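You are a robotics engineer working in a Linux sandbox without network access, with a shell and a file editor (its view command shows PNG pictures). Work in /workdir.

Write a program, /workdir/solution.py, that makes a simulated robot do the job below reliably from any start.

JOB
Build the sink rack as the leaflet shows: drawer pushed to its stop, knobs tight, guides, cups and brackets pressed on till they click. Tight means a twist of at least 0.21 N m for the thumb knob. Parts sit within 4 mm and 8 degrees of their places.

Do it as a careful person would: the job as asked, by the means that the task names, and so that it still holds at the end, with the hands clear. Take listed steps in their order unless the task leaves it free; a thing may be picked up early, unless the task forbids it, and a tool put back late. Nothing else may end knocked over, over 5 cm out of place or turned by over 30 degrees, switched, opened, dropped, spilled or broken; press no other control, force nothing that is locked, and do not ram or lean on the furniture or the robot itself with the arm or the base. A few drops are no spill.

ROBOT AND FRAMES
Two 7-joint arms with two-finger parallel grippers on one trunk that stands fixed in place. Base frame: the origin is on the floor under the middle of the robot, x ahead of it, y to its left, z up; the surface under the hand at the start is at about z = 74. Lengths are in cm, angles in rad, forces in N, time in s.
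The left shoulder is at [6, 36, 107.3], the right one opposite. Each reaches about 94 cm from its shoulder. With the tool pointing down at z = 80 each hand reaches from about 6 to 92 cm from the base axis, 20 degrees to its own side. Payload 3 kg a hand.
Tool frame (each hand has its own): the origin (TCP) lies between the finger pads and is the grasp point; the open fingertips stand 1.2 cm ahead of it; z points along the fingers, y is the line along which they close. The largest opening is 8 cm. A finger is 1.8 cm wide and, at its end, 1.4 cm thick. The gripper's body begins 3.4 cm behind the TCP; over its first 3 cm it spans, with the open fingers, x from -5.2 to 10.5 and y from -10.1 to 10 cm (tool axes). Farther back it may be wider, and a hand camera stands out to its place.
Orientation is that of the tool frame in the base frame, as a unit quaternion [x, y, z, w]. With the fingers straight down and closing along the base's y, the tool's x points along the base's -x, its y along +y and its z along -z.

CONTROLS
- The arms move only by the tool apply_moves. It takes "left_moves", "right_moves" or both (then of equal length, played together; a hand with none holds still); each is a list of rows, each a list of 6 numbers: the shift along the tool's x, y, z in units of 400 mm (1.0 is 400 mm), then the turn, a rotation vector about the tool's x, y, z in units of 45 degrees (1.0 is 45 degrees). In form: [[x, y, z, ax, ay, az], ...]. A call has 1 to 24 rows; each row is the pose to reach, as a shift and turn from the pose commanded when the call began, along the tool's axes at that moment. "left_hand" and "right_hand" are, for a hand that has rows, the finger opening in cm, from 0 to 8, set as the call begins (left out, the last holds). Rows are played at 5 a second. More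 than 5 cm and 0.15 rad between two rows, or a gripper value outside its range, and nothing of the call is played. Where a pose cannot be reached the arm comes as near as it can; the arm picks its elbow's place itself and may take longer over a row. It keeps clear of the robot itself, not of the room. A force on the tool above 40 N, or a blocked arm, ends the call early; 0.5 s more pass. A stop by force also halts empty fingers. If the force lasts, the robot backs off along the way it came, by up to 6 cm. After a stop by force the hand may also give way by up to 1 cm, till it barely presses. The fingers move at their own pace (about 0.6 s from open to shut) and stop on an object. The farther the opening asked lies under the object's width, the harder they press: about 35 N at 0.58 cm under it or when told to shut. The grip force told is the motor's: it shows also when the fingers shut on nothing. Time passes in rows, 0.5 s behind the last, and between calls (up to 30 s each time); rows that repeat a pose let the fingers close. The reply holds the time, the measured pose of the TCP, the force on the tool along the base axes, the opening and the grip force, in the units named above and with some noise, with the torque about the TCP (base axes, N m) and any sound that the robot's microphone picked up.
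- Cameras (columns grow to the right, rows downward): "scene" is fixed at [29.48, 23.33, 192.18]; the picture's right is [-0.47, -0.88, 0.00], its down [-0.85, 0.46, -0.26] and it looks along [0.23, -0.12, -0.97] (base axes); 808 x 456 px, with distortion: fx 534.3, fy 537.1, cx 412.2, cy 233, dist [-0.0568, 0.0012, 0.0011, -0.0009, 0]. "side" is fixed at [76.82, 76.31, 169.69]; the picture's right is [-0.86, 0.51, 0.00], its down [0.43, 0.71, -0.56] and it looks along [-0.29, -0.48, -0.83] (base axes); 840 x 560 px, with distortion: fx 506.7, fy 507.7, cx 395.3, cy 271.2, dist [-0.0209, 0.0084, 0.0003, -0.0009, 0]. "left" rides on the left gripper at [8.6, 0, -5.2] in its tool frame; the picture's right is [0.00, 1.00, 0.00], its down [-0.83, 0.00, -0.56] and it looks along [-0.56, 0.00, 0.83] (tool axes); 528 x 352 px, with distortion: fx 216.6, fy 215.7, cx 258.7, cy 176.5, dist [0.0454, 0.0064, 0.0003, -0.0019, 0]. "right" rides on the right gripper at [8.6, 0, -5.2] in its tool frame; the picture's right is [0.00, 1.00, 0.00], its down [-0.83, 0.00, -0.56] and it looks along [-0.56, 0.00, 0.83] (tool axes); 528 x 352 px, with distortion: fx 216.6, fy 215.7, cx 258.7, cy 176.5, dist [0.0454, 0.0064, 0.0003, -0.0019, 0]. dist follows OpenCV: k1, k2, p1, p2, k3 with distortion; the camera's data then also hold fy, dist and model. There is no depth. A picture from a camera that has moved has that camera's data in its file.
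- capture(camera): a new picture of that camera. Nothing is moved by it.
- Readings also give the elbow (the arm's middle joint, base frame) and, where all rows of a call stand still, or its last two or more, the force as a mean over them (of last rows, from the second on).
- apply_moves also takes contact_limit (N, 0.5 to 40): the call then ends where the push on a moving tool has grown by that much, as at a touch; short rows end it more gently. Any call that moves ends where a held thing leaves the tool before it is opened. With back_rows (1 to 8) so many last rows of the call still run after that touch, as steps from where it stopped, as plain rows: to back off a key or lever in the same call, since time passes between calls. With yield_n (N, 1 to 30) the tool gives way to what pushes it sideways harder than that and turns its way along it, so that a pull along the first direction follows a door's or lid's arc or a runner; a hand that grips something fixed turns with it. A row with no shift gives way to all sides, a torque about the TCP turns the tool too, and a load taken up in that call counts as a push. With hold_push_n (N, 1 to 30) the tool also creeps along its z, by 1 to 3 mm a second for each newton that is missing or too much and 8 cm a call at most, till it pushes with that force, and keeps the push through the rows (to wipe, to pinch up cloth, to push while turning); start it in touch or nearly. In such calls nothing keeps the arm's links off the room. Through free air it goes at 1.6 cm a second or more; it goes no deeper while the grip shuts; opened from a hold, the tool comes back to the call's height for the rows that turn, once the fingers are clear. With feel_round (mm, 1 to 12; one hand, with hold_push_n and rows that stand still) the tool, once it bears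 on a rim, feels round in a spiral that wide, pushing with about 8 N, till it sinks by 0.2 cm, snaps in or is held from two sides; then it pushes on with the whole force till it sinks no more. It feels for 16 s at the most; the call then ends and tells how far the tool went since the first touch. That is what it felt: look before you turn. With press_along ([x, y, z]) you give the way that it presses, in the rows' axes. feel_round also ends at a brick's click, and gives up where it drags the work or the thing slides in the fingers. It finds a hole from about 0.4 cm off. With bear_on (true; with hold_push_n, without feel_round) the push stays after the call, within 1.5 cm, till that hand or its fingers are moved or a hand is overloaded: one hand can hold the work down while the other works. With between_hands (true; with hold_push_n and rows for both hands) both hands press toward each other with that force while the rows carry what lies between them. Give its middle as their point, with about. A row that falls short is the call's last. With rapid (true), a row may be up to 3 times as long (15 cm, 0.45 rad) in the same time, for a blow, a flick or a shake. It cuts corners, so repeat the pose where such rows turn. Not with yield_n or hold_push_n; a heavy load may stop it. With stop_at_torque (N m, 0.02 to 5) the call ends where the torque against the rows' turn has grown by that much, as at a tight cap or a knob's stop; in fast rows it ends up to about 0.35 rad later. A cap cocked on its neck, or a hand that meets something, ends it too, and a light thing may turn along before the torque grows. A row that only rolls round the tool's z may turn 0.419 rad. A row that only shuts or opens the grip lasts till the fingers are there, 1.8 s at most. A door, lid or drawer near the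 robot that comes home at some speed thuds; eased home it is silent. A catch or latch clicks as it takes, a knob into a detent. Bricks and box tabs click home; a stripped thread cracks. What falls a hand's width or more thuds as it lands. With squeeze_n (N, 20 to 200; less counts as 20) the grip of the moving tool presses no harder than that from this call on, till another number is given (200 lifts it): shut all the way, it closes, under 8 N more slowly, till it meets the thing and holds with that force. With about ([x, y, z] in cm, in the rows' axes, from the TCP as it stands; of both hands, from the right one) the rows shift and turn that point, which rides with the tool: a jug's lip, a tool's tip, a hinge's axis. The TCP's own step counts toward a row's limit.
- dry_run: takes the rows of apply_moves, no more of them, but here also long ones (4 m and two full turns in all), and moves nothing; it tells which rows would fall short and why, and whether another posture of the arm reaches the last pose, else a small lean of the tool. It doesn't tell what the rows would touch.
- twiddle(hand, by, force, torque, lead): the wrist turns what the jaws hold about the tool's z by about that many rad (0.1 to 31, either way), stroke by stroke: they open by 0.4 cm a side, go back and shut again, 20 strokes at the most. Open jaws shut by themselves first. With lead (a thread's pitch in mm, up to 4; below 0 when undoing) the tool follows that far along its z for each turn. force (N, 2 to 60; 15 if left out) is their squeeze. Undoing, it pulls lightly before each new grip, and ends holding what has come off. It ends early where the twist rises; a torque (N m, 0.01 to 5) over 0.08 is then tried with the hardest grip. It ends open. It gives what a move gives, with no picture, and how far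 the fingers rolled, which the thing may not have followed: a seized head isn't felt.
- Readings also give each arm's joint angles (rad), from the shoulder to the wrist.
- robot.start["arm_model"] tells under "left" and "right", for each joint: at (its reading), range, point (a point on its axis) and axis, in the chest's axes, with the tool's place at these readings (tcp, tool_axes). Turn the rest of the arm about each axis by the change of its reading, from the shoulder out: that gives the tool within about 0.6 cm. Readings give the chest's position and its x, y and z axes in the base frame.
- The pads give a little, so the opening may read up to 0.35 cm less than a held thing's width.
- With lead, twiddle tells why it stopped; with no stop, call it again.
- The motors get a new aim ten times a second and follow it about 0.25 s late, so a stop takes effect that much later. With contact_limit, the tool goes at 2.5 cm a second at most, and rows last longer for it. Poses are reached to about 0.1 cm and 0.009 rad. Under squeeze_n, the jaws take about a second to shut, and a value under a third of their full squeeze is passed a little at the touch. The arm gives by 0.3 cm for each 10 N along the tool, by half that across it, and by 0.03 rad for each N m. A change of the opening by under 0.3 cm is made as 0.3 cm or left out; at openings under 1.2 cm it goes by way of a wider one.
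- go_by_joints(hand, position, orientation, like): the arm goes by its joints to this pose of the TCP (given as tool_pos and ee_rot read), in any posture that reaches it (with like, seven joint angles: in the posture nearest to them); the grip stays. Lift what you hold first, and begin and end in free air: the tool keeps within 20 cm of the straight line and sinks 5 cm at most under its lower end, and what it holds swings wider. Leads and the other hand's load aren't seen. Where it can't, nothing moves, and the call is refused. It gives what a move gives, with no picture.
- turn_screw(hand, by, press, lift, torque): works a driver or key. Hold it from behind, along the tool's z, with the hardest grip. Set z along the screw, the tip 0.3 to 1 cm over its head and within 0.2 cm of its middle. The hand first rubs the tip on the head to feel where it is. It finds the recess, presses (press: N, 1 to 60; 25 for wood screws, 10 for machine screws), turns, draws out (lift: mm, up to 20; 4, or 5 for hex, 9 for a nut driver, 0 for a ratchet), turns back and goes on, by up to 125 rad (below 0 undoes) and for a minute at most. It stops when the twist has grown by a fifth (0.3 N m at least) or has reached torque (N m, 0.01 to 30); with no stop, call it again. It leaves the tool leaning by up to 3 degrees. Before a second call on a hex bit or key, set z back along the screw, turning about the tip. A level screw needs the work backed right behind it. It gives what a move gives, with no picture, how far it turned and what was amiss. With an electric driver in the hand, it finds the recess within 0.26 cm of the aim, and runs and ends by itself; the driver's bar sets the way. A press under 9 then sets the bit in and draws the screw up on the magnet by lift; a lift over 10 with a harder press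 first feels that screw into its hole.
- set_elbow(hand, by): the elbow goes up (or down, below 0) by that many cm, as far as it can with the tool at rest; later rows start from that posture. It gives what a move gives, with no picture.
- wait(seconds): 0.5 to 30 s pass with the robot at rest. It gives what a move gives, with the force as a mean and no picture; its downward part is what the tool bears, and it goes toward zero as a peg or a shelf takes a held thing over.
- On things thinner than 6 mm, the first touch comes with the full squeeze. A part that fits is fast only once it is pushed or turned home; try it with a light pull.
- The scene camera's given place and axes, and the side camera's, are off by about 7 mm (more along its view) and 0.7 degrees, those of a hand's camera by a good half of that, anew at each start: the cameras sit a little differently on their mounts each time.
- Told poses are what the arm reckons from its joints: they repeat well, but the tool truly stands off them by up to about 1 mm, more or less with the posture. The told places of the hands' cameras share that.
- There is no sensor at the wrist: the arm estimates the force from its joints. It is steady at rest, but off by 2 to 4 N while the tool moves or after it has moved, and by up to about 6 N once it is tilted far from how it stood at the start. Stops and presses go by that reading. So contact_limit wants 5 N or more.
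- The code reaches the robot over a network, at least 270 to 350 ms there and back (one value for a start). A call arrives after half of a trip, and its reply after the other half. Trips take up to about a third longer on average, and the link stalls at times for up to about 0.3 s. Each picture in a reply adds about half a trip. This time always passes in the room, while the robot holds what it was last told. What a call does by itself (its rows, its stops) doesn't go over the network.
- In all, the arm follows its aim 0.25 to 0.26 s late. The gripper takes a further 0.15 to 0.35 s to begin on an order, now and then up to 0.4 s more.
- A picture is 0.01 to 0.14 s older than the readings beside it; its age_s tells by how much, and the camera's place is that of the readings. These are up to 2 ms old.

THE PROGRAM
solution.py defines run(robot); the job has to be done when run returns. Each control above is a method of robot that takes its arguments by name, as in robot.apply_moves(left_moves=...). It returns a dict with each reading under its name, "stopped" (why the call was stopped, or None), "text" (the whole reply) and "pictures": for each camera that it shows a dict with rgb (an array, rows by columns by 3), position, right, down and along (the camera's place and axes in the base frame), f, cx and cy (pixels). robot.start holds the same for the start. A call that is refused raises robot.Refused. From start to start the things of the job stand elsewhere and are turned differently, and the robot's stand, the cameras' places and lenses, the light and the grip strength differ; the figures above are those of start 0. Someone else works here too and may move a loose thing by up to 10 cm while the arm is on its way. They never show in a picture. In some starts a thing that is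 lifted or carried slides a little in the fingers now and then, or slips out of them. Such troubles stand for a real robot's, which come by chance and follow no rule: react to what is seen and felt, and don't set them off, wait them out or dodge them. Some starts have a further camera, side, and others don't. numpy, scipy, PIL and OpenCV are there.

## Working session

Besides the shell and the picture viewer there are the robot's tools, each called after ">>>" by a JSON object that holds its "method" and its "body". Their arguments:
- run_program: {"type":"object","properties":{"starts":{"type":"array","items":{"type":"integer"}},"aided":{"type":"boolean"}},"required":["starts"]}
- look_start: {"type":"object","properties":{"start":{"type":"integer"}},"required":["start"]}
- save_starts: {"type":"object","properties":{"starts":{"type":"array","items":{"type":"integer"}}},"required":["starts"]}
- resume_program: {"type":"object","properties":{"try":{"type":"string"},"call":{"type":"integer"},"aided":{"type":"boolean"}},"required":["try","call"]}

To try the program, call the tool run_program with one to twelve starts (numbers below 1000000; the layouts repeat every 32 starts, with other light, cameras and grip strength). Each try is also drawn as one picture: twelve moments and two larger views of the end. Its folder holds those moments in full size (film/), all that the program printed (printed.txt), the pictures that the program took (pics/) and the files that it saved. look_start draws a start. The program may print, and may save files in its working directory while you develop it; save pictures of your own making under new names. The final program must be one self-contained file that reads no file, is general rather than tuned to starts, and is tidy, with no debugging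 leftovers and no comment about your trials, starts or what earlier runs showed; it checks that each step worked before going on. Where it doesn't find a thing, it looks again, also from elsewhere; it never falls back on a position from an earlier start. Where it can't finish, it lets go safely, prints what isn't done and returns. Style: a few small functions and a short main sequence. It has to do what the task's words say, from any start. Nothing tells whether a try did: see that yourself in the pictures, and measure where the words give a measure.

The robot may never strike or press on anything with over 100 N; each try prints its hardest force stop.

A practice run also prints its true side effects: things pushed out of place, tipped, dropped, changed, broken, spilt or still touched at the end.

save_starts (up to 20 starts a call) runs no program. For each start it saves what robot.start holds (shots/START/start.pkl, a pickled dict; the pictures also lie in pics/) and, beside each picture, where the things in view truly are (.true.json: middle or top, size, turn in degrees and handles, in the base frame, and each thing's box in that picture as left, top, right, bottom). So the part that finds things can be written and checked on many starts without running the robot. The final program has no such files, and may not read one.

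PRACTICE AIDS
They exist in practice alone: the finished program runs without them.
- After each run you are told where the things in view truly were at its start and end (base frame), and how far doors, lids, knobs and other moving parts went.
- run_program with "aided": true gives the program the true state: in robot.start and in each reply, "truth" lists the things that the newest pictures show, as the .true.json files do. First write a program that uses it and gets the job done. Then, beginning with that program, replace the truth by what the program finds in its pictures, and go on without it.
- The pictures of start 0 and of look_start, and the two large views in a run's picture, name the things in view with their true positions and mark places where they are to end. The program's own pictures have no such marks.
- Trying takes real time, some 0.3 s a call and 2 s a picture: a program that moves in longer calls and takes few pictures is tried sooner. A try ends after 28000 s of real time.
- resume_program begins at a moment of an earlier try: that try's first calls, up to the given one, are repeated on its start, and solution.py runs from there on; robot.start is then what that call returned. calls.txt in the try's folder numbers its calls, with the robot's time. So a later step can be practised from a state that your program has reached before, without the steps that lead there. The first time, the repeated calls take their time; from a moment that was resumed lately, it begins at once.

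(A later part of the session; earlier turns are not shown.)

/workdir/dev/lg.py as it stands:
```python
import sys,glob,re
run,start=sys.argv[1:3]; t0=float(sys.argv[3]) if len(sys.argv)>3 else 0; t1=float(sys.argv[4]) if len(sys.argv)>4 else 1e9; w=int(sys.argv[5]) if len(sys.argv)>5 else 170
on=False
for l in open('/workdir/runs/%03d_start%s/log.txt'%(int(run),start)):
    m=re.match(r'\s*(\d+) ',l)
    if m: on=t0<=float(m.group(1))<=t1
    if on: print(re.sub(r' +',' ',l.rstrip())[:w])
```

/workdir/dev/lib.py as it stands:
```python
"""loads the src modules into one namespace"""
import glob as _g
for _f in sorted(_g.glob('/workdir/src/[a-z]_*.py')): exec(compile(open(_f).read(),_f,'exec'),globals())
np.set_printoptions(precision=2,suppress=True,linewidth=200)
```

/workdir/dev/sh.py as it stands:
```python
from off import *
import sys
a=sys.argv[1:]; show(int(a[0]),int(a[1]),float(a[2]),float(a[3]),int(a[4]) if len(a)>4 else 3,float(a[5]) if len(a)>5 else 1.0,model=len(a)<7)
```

```bash
cd /workdir/dev; python lg.py 21 2 2770 3060 170 | grep -vE "front|shift"; cat why.py sim.py plan.py | head -120
```

```text
2771 touch [0.47 0.21] [-1.8 0. -0.9] ose now lies on the row's line, as far along as the tool got
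2771 height [-0.02 0.02 0.27]
2775 touch [0.3 0.15] [-1.1 -0.2 0.5] ose now lies on the row's line, as far along as the tool got
2775 height [0.01 0. 0.1 ]
2779 touch [0.44 0.15] [-2.8 0.2 -0.3] ose now lies on the row's line, as far along as the tool got
2779 height [-0. -0.04 0.24]
2782 height [-0. -0.02 0.09]
2786 SOUND heard: snap
2786 press 15.0 {} heard: snap
2786 height [ 0.01 -0.11 -0.04]
2795 rack 0.48 0.25 [-0.01 -0.06 0.01 -0.17 -0.14 -0.34]
2795 check bracket 1.09 3 [-0.07 0.01 -0.03 0.02 0.48 0.28] 0.09 0.6
2797 CHECKPOINT 13 1182
2804 the robot refused: it found no way there; nothing moved
2807 the robot refused: it found no way there; nothing moved
2807 inspect bracket [ 91. -16.8 74.8] 0 0 True
2820 inspect bracket [ 91. -16.8 74.8] 2 1.28 [0. 0.5]
2825 inspect bracket [ 91. -16.8 74.8] 2 1.31 [0.1 0.8]
2825 pick bracket [ 90.9 -16.8 74.8] right [-1.2 1.6 -0.8] 4.3 0.7 11.4 1.9 0.59 [ 0.51 0.01 -0.86]
2839 clasp right 4.3 4.25 31.2 [2. 1. 2.] -0.01
2842 held right 1 4.25 [0.62 0.6 ] [0.03 0.01 0.01 0.15 0.37 0.4 ]
2842 options right inf 8.4 4
2842 meeting 51 3.8 [ 56. -22. 92.] [[-0.48, 0.82, -0.31], [0.33, -0.15, -0.93]]
2866 held right 2 4.25 [0.54 0.54] [ 0.11 0.02 -0.03 -0.11 -1.2 0.35]
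2870 the bracket has slid in the fingers
2870 options right inf 16.6 48
2870 meeting 13 6.2 [ 66. 22. 105.] [[-0.28, 0.95, -0.11], [0.24, -0.85, -0.47]]
2885 held right 2 4.24 [0.55 0.55] [ 0.03 -0.01 -0.02 0.18 2.54 -0.55]
2892 clasp left 2 1.94 32.2 [-2.2 -0.2 1.5] 0.0
2896 held left 2 1.94 [0.6 0.6] [-0.01 -0.04 0.02 0.61 0.61 0.83]
2900 options left inf 13.1 68
2900 meeting 28 5.2 [ 60. -19. 100.] [[-0.02, -0.76, -0.65], [0.12, 0.99, 0.12]]
2911 held left 2 1.94 [0.58 0.56] [ 0.07 0.04 -0.04 -0.04 0.59 -0.51]
2918 clasp right 4.3 4.25 32.3 [ 4.4 -0.2 3.9] -0.09
2922 held right 2 4.25 [0.62 0.61] [-0.06 0. -0.01 -0.23 0.11 -0.02]
2926 options right inf 8.1 4
2926 meeting 41 3.9 [58. 28. 90.] [[0.68, 0.3, -0.67], [-0.34, -0.68, -0.64]]
2936 the robot refused: it found no way there; nothing moved
2936 options right inf 8.1 4
2936 meeting 50 3.6 [ 55. 27. 106.] [[0.27, 0.54, -0.8], [-0.44, -0.67, -0.6]]
2947 held right 2 4.25 [0.52 0.52] [ 0.08 0. -0.08 0.45 0.26 -0.23]
2951 the bracket has slid in the fingers
2951 options right inf 16.6 48
2951 meeting 15 6.6 [ 60. -19. 108.] [[0.26, 0.96, -0.09], [-0.43, -0.82, -0.37]]
2973 held right 2 4.25 [0.55 0.55] [ 0.04 0.01 -0.06 -0.02 0.81 0.3 ]
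2980 clasp left 2 1.92 31.9 [-1.1 0.4 0.7] -0.06
2984 held left 2 1.92 [0.65 0.66] [-0.01 -0.03 -0.05 0.34 1.03 0.57]
2988 options left inf 13.1 68
2988 meeting 10 5.2 [ 62. -20. 103.] [[0.05, -0.92, -0.39], [-0.39, 0.92, 0.02]]
2996 held left 2 1.92 [0.68 0.68] [-0.03 0. 0.01 0.06 -0.09 -0.27]
3003 clasp right 4.3 4.24 31.3 [5.3 1.3 3.1] 0.04
3008 held right 2 4.24 [0.61 0.59] [-0.13 0.02 -0.02 -0.17 0.79 0.67]
3012 options right inf 8.0 4
3012 meeting 53 4.2 [ 62. 27. 106.] [[0.12, 0.35, -0.93], [-0.21, -0.91, -0.36]]
3027 held right 2 4.24 [0.52 0.52] [-0.08 -0. 0.05 0.27 -0.39 -0.18]
3034 clasp left 1.1 1.07 32.2 [-5.6 -0.7 1. ] -0.03
3039 held left 2 1.07 [0.58 0.6 ] [-0.05 -0.01 0.07 0.6 -0.61 -0.12]
3043 options left 1.7 8.0 14
3052 rack 0.62 0.2 [-0.02 -0.03 0.01 0.01 -0.01 0.07]
3052 held left 1 1.07 [0.47 0.48] [-0.02 0. -0.04 -0.53 0.76 -0.26]
3055 rack 0.56 0.17 [-0.02 -0. 0.01 0.03 -0.03 0.02]
from plan import *
import sys
s,name,x,y=int(sys.argv[1]),sys.argv[2].upper(),float(sys.argv[3]),float(sys.argv[4])
shop=shop_of(maps()[s]); kind=globals()[name]
for t in list(shop.things):
    if t.kind in COUNTS and not t.fitted:
        fl,a=laid_flat(t,shop.without(t))
        if a<6 and abs(fl.middle[2]-t.middle[2])<.3 and t.kind is not ROD: t.pose=fl.pose
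thing=min(shop.all(kind),key=lambda t:np.linalg.norm(t.middle[:2]-(x,y))); print(thing.pose.round(2))
c,arm,g=best_pick(shop.arms,thing,shop.things); print('pick',c,arm.side,g.width,g.play,g.cost)
others=shop.without(thing); grips,costs=weigh_grips(shop.arms,thing,pins(thing),shop.things); print('pins',np.isfinite(costs).sum(1),costs.min())
for way in free_ways(shop,thing,others):
    moved=[Thing(kind,shift(way*p)@thing.pose) for p in (.35,.7,1)]; goal=laid_flat(moved[-1],others)[0]
    e=best_pick(shop.arms,goal,others); tot=costs+sum(weigh_grips(shop.arms,st,grips,others)[1] for st in moved)
    print(way[:2].round(1),'ease %.1f w%.1f'%(e[0],e[2].width),'pin',tot.min().round(1),end=' | ')
"""plays the planner on saved maps, with the motions faked"""
from plan import *
import lib; g=vars(lib); LOG=[]
def f_scrut(shop,thing): return []
def f_pick(shop,thing,views,to_go=0):
    cost,arm,grip=best_pick(shop.arms,thing,shop.things,to_go)
    if np.isinf(cost): raise Trouble('NO WAY %s %s'%(thing.kind.name,thing.middle.round(1)))
    if grip.cost>4.5 or cost>14: LOG.append('%s%s w%.1f c%.0f/%.0f'%(thing.kind.name,thing.middle[:2].round(),grip.width,grip.cost,cost))
    shop.things.remove(thing); arm.load,arm.grip,arm.hold=thing,grip,inv(grip.pose); return arm
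def f_draw(thing,views,arm,pin,way):
    LOG.append('DRAG %s%s by %s'%(thing.kind.name,thing.middle[:2].round(),way[:2].round())); arm.shop.move(thing,laid_flat(Thing(thing.kind,shift(way)@thing.pose),arm.shop.without(thing))[0].pose)
_goal=[None]
def f_travel(self,goal,*a): _goal[0]=goal
def f_creep(arm,goal,*a): return False
def f_let(arm):
    t,arm.load=arm.load,None; m=t.middle; t.pose=raised(_goal[0],-2.5)@arm.hold; arm.shop.things.append(t); LOG.append('aside %s%s>%s'%(t.kind.name,m[:2].round(),t.middle[:2].round()))
def f_mount(shop,step):
    place=place_of(shop,step)
    if not shop.loose(step.kind): LOG.append('-'+step.kind.name); shop.things.append(Thing(step.kind,place,True)); return
    tg=costs_to_go(shop,step.kind,place,shop.things)
    if np.isinf(tg).all(): raise Trouble('NOPLACE')
    arm=take(shop,shop.loose(step.kind),tg); t,arm.load=arm.load,None; t.pose,t.fitted=place,True; shop.things.append(t)
Arm.travel=f_travel; Arm.withdraw=lambda *a:None
g.update(scrutinise=f_scrut,pick_up=f_pick,drag=f_draw,creep=f_creep,let_go=f_let,mount=f_mount,find_rack=lambda *a:None,print=lambda *a:LOG.append('!'+str(a[0])) if '!'+str(a[0]) not in LOG else None)
def go(s,f):
    shop=shop_of(f); LOG.clear(); t=time.process_time()
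    for x in list(shop.things):
        if x.middle[0]>105: shop.things.remove(x)
        elif x.kind in COUNTS and not x.fitted:
            fl,a=laid_flat(x,shop.without(x))
            if a<6 and abs(fl.middle[2]-x.middle[2])<.3: x.pose=fl.pose
    for k,step in enumerate(STEPS):
        if not persist(shop,step):
            LOG.append('FAILED %d'%k); [shop.things.remove(x) for x in shop.loose(step.kind)[:1]]; shop.things.append(Thing(step.kind,place_of(shop,step),True))
    print(s,'(%.0fs)'%(time.process_time()-t),'; '.join(LOG).replace('.]',']').replace('. ',' ').replace('[ ','['),flush=True)
if __name__=='__main__':
    M=maps()
    for s in ([int(a) for a in sys.argv[1:]] or M): go(s,M[s])
"""offline planner statistics from cp_0 maps"""
from off import *
import sys,lib
def shop_of(f):
    d=pickle.load(open(f,'rb'))
    class R: start=d['start']
    shop=Shop(R); shop.things=[Thing(globals()[p[0]],p[1].copy(),p[2]) for p in d['things']]; shop.known=True
    shop.table=d['table'] if d['table'].dtype!=np.uint8 else d['table']*20.-10; shop.ground=d['ground'].astype(np.float32)
    return shop
def maps():
    m={}
    for f in sorted(glob.glob('/workdir/runs/*/cp_0.pkl')): m[int(f.split('start')[1].split('/')[0])%32]=f
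    return dict(sorted(m.items()))
def play(s,f):
    shop=shop_of(f); out=[]; first=shop_of(f)
    for k,step in enumerate(STEPS):
        place=place_of(shop,step); tg=costs_to_go(shop,step.kind,place)
        if not shop.loose(step.kind): out.append('%d %s MISSING'%(k,step.kind.name)); shop.things.append(Thing(step.kind,place,True)); continue
        c,thing,arm,grip=best_pick(shop,shop.loose(step.kind),tg)
        if not np.isfinite(tg).any(): out.append('%d %s NOPLACE'%(k,step.kind.name))
        elif c>14:
            t0=min(first.all(step.kind),key=lambda t:np.linalg.norm(t.middle-thing.middle)); c0=best_pick(first,[t0],tg)[0]
            out.append('%d %s %s %.0f (at start %.0f)'%(k,step.kind.name,thing.middle.round(1),c,c0))
        thing.pose=place; thing.fitted=True
    print(s,shop.all(BASE)[0].middle[:2].round(),'; '.join(out),flush=True)
if __name__=='__main__':
    M=maps()
    for s in ([int(a) for a in sys.argv[1:]] or M): play(s,M[s])
```

```bash
cd /workdir/dev; python lg.py 21 26 385 580 190 | grep -vE "front|shift|meeting|touch"; echo; python lg.py 21 24 668 745 210 | grep -vE "front|shift|meeting|touch"
```

```text
 402 clasp left 1 0.96 28.8 [1.3 2. 0.4] 0.03
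 406 held left 1 0.96 [0.64 0.43] [-0.07 0.01 -0.03 -0.17 -0.82 0.07]
 406 options left 0.0 6.0 91
 414 rack 0.37 0.62 [ 0.02 -0.07 0.01 0.01 0.05 0.03]
 414 held left 1 0.96 [0.7 0.62] [-0.1 0.01 -0.01 -0.11 -0.27 0.11]
 417 rack 0.44 0.43 [ 0. 0.01 -0.01 0. 0.01 0.01]
 422 height [-0.02 -0. -0.14]
 425 press 14.0 {}
 429 press 28 {}
 432 press 28 {}
 432 height [ 0.05 -0. -0.23]
 434 SOUND heard: snap
 436 SOUND heard: pop
 436 rack 0.37 0.62 [-0.06 -0.02 0.04 0.02 0.03 0.21]
 436 held left 1 0.96 [0.7 0.66] [-0.1 0.01 -0.01 -0.13 -0.16 0. ]
 441 rack 0.33 0.45 [ 0.01 -0.01 -0.01 -0.05 0.04 -0. ]
 446 height [ 0.06 0.02 -0.17]
 449 press 14.0 {}
 453 press 28 {}
 456 press 28 {}
 456 height [ 0.14 -0.02 -0.28]
 458 SOUND heard: snap
 460 SOUND heard: pop
 460 rack 0.38 0.65 [-0.01 -0.1 -0. -0.02 0.05 0.21]
 460 held left 1 0.95 [0.73 0.52] [-0.02 0. 0.02 0.06 -0.07 -0.05]
 465 rack 0.44 0.44 [-0.01 0.01 -0. -0.02 0. -0.02]
 470 height [0.01 0.03 0.43]
 473 press 14.0 {}
 476 SOUND heard: snap
 476 press 28 {} heard: snap
 476 height [ 0.07 0.02 -0.33]
 486 rack 0.31 0.38 [ 0. 0.04 -0.01 -0.06 -0.14 0.11]
 486 check guide 0.56 3 [-0.01 -0. -0.12 0.01 -1.41 0.41] 0.13 1.5
 489 CHECKPOINT 1 191
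 497 inspect guide [ 79.8 -50.5 74.5] 2 0.86 [0.1 5.4]
 497 pick guide [ 79.8 -50.6 74.5] right [-1.1 1.1 1. ] 2 0.7 9.7 1.6 0.26 [ 0.03 -0.09 -1. ]
 511 clasp right 2 1.94 29.5 [0.8 0. 2.5] -0.1
 514 held right 1 1.94 [0.53 0.53] [-0.06 -0.03 0. -0.31 -0.22 0.05]
 514 options right inf 8.1 91
 526 held right 2 1.94 [0.3 0.35] [ 0.05 -0.01 -0.13 -1.09 -0.12 -0.01]
 534 clasp left 1 0.94 29.4 [1.7 2.7 0.4] -0.01
 538 held left 2 0.94 [0.5 0.5] [-0.06 -0. 0.05 0.3 -0.23 -0.47]
 543 options left inf 5.1 10
 552 held left 2 0.94 [0.47 0.47] [ 0.01 0.01 -0.07 0.54 -0.16 0.24]
 558 clasp right 1 0.89 28.9 [ 0.4 -1.1 2.8] 0.04
 563 held right 2 0.89 [0.49 0.44] [ 0.04 0. 0.02 0.16 -2.44 -0.24]
 567 options right 0.3 8.1 91
 576 the guide has left the right hand

 675 clasp right 0.25 0.29 37.9 [-0.8 0.4 0.5] 0.02
 678 held right 1 0.29 [0.32 0.22] [-0.06 -0.03 0.06 -0.24 -0.33 -0.38]
 678 options right 0.0 inf 0
 686 rack 0.56 0.01 [-0.03 0.08 -0.01 -0.01 0.02 -0.03]
 686 held right 1 0.29 [0.3 0.21] [-0. -0.02 -0.05 -0.5 -1.52 -0.42]
 690 held right 2 0.29 [0.3 0.31] [ 0.15 0.01 0.14 -0.12 0.13 -0.46]
 697 rack 0.34 0.02 [-0.01 -0.03 -0. -0.03 -0.03 0.18]
 702 SOUND heard: pop
 702 height [ 0.06 -0.03 1.51]
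 705 SOUND heard: snap
 705 press 4 {} heard: snap
 705 height [ 0.05 -0.04 0.56]
 709 rack 0.3 0.01 [ 0.06 -0.17 -0.02 0.02 0.01 0.76]
 713 held right 2 0.29 [0.31 0.3 ] [-0.08 -0.04 0.03 -0.18 -0.21 0. ]
 720 rack 0.28 0.02 [-0.15 0.18 0.03 -0.07 -0.03 -0.56]
 726 SOUND heard: pop
 726 height [ 0.03 0. -0.12]
 729 press 4 {}
 729 height [-0.01 -0.04 -0.19]
 741 rack 0.5 0.02 [-0.01 0.15 0.03 0.04 0.08 -0.04]
 741 check drawer 0.69 3 [-0.18 -0.05 -0.03 0.04 -0.05 0.22] 0.19 0.2
 743 CHECKPOINT 3 332
```

```bash
cd /workdir/runs; grep -h SOUND */log.txt | sed 's/^ *[0-9]* //' | sort | uniq -c; grep -n "pop" */log.txt | cut -c1-100; cd ../dev; python sh.py 21 24 685 742 4 0.8
```

```text
      4 SOUND heard: pop
     36 SOUND heard: snap
      4 SOUND heard: thud
      1 SOUND heard: thud, thud, thud
021_start24/log.txt:121: 702 SOUND heard: pop
021_start24/log.txt:130: 726 SOUND heard: pop
021_start26/log.txt:62: 436 SOUND heard: pop
021_start26/log.txt:72: 460 SOUND heard: pop
```

View /workdir/v/a.png

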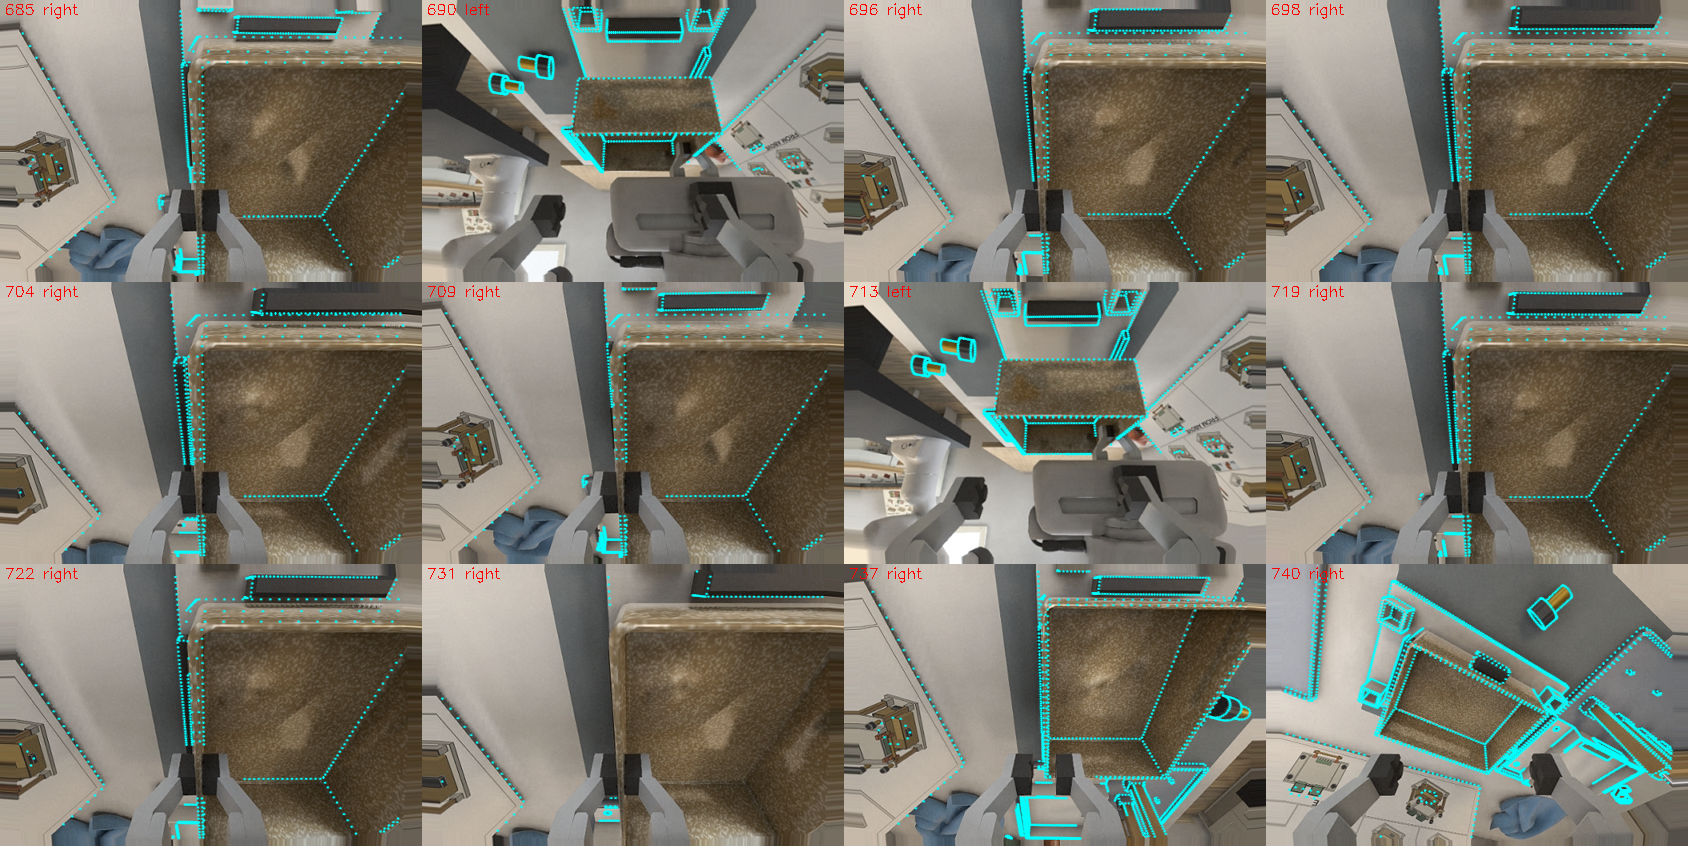

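```bash
cd /workdir/dev; for s in 0 2 21 25 26 30; do echo "== $s"; awk '/pick drawer/{f=1} f{print} /CHECKPOINT 3/{f=0}' ../runs/021_start$s/log.txt | grep -E "pick|held|rack|check|height" | head -11 | tr -s ' ' | cut -c1-140; done; cat ../runs/021_start24/printed.txt | head; ls ../runs/021_start24
```

```text
== 0
 665 pick drawer [62.7 -9. 77.4] left [0. 6.4 5.1] 0.25 1.0 0.0 0.0 0.45 [-0. 0. -1.]
 684 held left 1 0.29 [0.32 0.33] [ 0.02 0. -0.07 0.55 -0.23 0.08] 
 687 rack 0.32 0.0 [ 0.1 0.01 0.01 0. -0. -0.2 ]
 687 held left 1 0.29 [0.3 0.23] [ 0.06 0.01 -0.01 -0.27 1.27 0.19] 
 692 held left 2 0.29 [0.32 0.33] [ 0.19 -0. -0.02 -0.36 -0.66 0.27] 
 700 rack 0.38 0.09 [-0.07 -0. 0.03 0.02 0.01 0.15]
 706 height [ 0.04 0.06 -0.05]
 709 height [ 0.07 0.07 -0.1 ]
 720 rack 0.43 0.02 [-0.02 0. 0. 0.01 0.04 -0.02]
 720 check drawer 0.58 2 [ 0.16 -0.02 -0.04 -0.06 0.07 -0.05] 0.17 0.1
== 2
 537 pick drawer [ 72.7 -19.1 77.4] right [8.1 0. 5.1] 0.25 1.0 0.6 0.3 0.45 [-0. 0. -1.]
 550 held right 1 0.29 [0.36 0.3 ] [-0.11 0.01 -0.09 -0.56 0.25 -0.34] 
 553 rack 0.39 0.07 [ 0.02 -0.01 -0.03 0.02 0.04 0.1 ]
 553 held right 1 0.29 [0.32 0.24] [-0.12 0.01 -0.1 -0.63 0.31 -0.28] 
 558 held right 2 0.29 [0.3 0.28] [-0.12 0.01 0.11 -0.2 0.02 -0.02] 
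 565 rack 0.4 0.1 [-0.02 0.02 -0.02 0.03 0.01 -0.04]
 571 height [ 0.04 0.04 -0.04]
 574 height [-0.03 0.04 -0.02]
 584 rack 0.47 0.06 [-0.01 -0.03 0.09 0.01 0.04 0.05]
 584 check drawer 1.05 2 [ 0.01 0.03 -0.09 0. -0.02 0.01] 0.09 0.0
== 21
 763 pick drawer [ 77.7 -14.1 77.4] right [8.1 0. 5.1] 0.25 1.0 0.6 0.3 0.45 [-0. 0. -1.]
 776 held right 1 0.27 [0.38 0.28] [ 0.01 0. -0.05 0.01 -0.49 -0.04] 
 784 rack 0.41 0.03 [-0.06 -0.03 -0.03 0.01 0.04 0.03]
 784 held right 1 0.27 [0.34 0.31] [ 0.02 0.02 -0.07 -0.01 -0.38 0.15] 
 787 rack 0.45 0.04 [ 0.02 0.01 -0.03 -0.01 0.04 0.06]
 793 height [-0.02 0. -0.02]
 796 height [-0.02 -0.01 -0.02]
 806 rack 0.52 0.05 [ 0.02 0. 0.06 -0.05 -0.02 0.03]
 806 check drawer 1.0 2 [-0.04 -0.05 -0.07 -0.05 -0.08 0.08] 0.1 0.1
== 25
 822 pick drawer [67.6 -9. 77.4] left [-8.1 0. 5.1] 0.25 1.0 0.6 0.3 0.45 [-0. 0. -1.]
 852 held left 1 0.28 [0.3 0.2] [-0.15 -0.01 -0.03 0.39 -0.35 -0.01] 
 856 rack 0.37 0.09 [-0.11 0.13 -0.02 0.01 -0.02 0.35]
 856 held left 1 0.28 [0.34 0.27] [-0.14 -0.01 -0.11 -0.37 -0.21 -0.17] 
 861 held left 2 0.28 [0.35 0.35] [-0.13 0.02 -0.19 -0.63 -0.28 0.02] 
 870 rack 0.37 0.07 [ 0.01 -0. -0.02 -0.03 0.06 -0.05]
 876 height [ 0.08 -0.06 0.22]
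 880 height [ 0.11 -0.06 0.22]
 890 rack 0.39 0.05 [ 0.05 -0.03 0.02 0.05 0.02 -0.02]
 890 check drawer 0.95 2 [ 0.08 0.02 -0.09 0.06 0.01 -0.19] 0.12 0.2
== 26
 929 pick drawer [ 72.7 -29. 77.4] right [0. 6.4 5.1] 0.25 1.0 0.2 0.0 0.45 [-0. -0. -1.]
 946 held right 1 0.28 [0.27 0.23] [-0.04 0.03 -0.03 0.21 -1.33 -0. ] 
 949 rack 0.7 0.0 [-0.01 -0.4 -0. -0. 0. 0.18]
 949 held right 1 0.28 [0.28 0.27] [-0.05 -0.02 -0.05 -0.63 -1.17 -0.47] 
 954 held right 2 0.28 [0.37 0.27] [ 0.29 -0.05 0.06 -0.25 0.1 -0.44] 
 962 rack 0.26 0.1 [ 0.12 0.47 0.02 -0.02 -0.03 -0.07]
 967 height [ 0.02 -0.07 1.46]
 970 height [ 0.03 -0.07 0.75]
 974 rack 0 0.0 [-0.25 -0.28 0.01 0.02 0. -0.18]
 985 find rack 0.53 0.53 [0.14 0.15]
 985 the rack is not to be seen where it stood
== 30
 684 pick drawer [ 62.7 -29. 77.3] right [0. 6.4 5.1] 0.25 1.0 0.0 0.0 0.45 [ 0. -0. -1.]
 698 held right 1 0.29 [0.36 0.34] [-0.02 0.01 0.03 -0.32 0. -0.2 ] 
 708 rack 0 0.0 [-0.05 -0.35 -0.01 0.06 -0. 0.21]
 722 find rack 0.54 0.54 [0.01 0.17]
 722 the rack is not to be seen where it stood
 729 rack 0 0.0 [-0.16 -0.33 0.03 -0.06 -0.02 -0.63]
 744 find rack 0.54 0.54 [0.06 0.21]
 744 the rack is not to be seen where it stood
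 751 rack 0 0.0 [-0.19 -0.32 -0. 0.02 -0.06 -0.65]
 766 find rack 0.54 0.54 [0.04 0.27]
 766 the rack is not to be seen where it stood
failed [] cpu 168 MB 221
calls.txt
cp_0.pkl
cp_1.pkl
cp_10.pkl
cp_11.pkl
cp_12.pkl
cp_13.pkl
cp_14.pkl
cp_15.pkl
cp_16.pkl
cp_17.pkl
cp_2.pkl
cp_3.pkl
cp_4.pkl
cp_5.pkl
cp_6.pkl
cp_7.pkl
cp_8.pkl
cp_9.pkl
end.pkl
film
film.png
log.txt
pics
printed.txt
solution.py
states.pkl
```

```bash
cd /workdir; ls; wc -l src/*.py
```

```text
dev
pics
runs
shots
solution.py
src
start0
v
   201 src/a_geom.py
   312 src/b_models.py
   291 src/c_motion.py
   452 src/d_vision.py
   128 src/e_look.py
   163 src/f_stock.py
   411 src/g_hold.py
   279 src/h_fit.py
  2237 total
```

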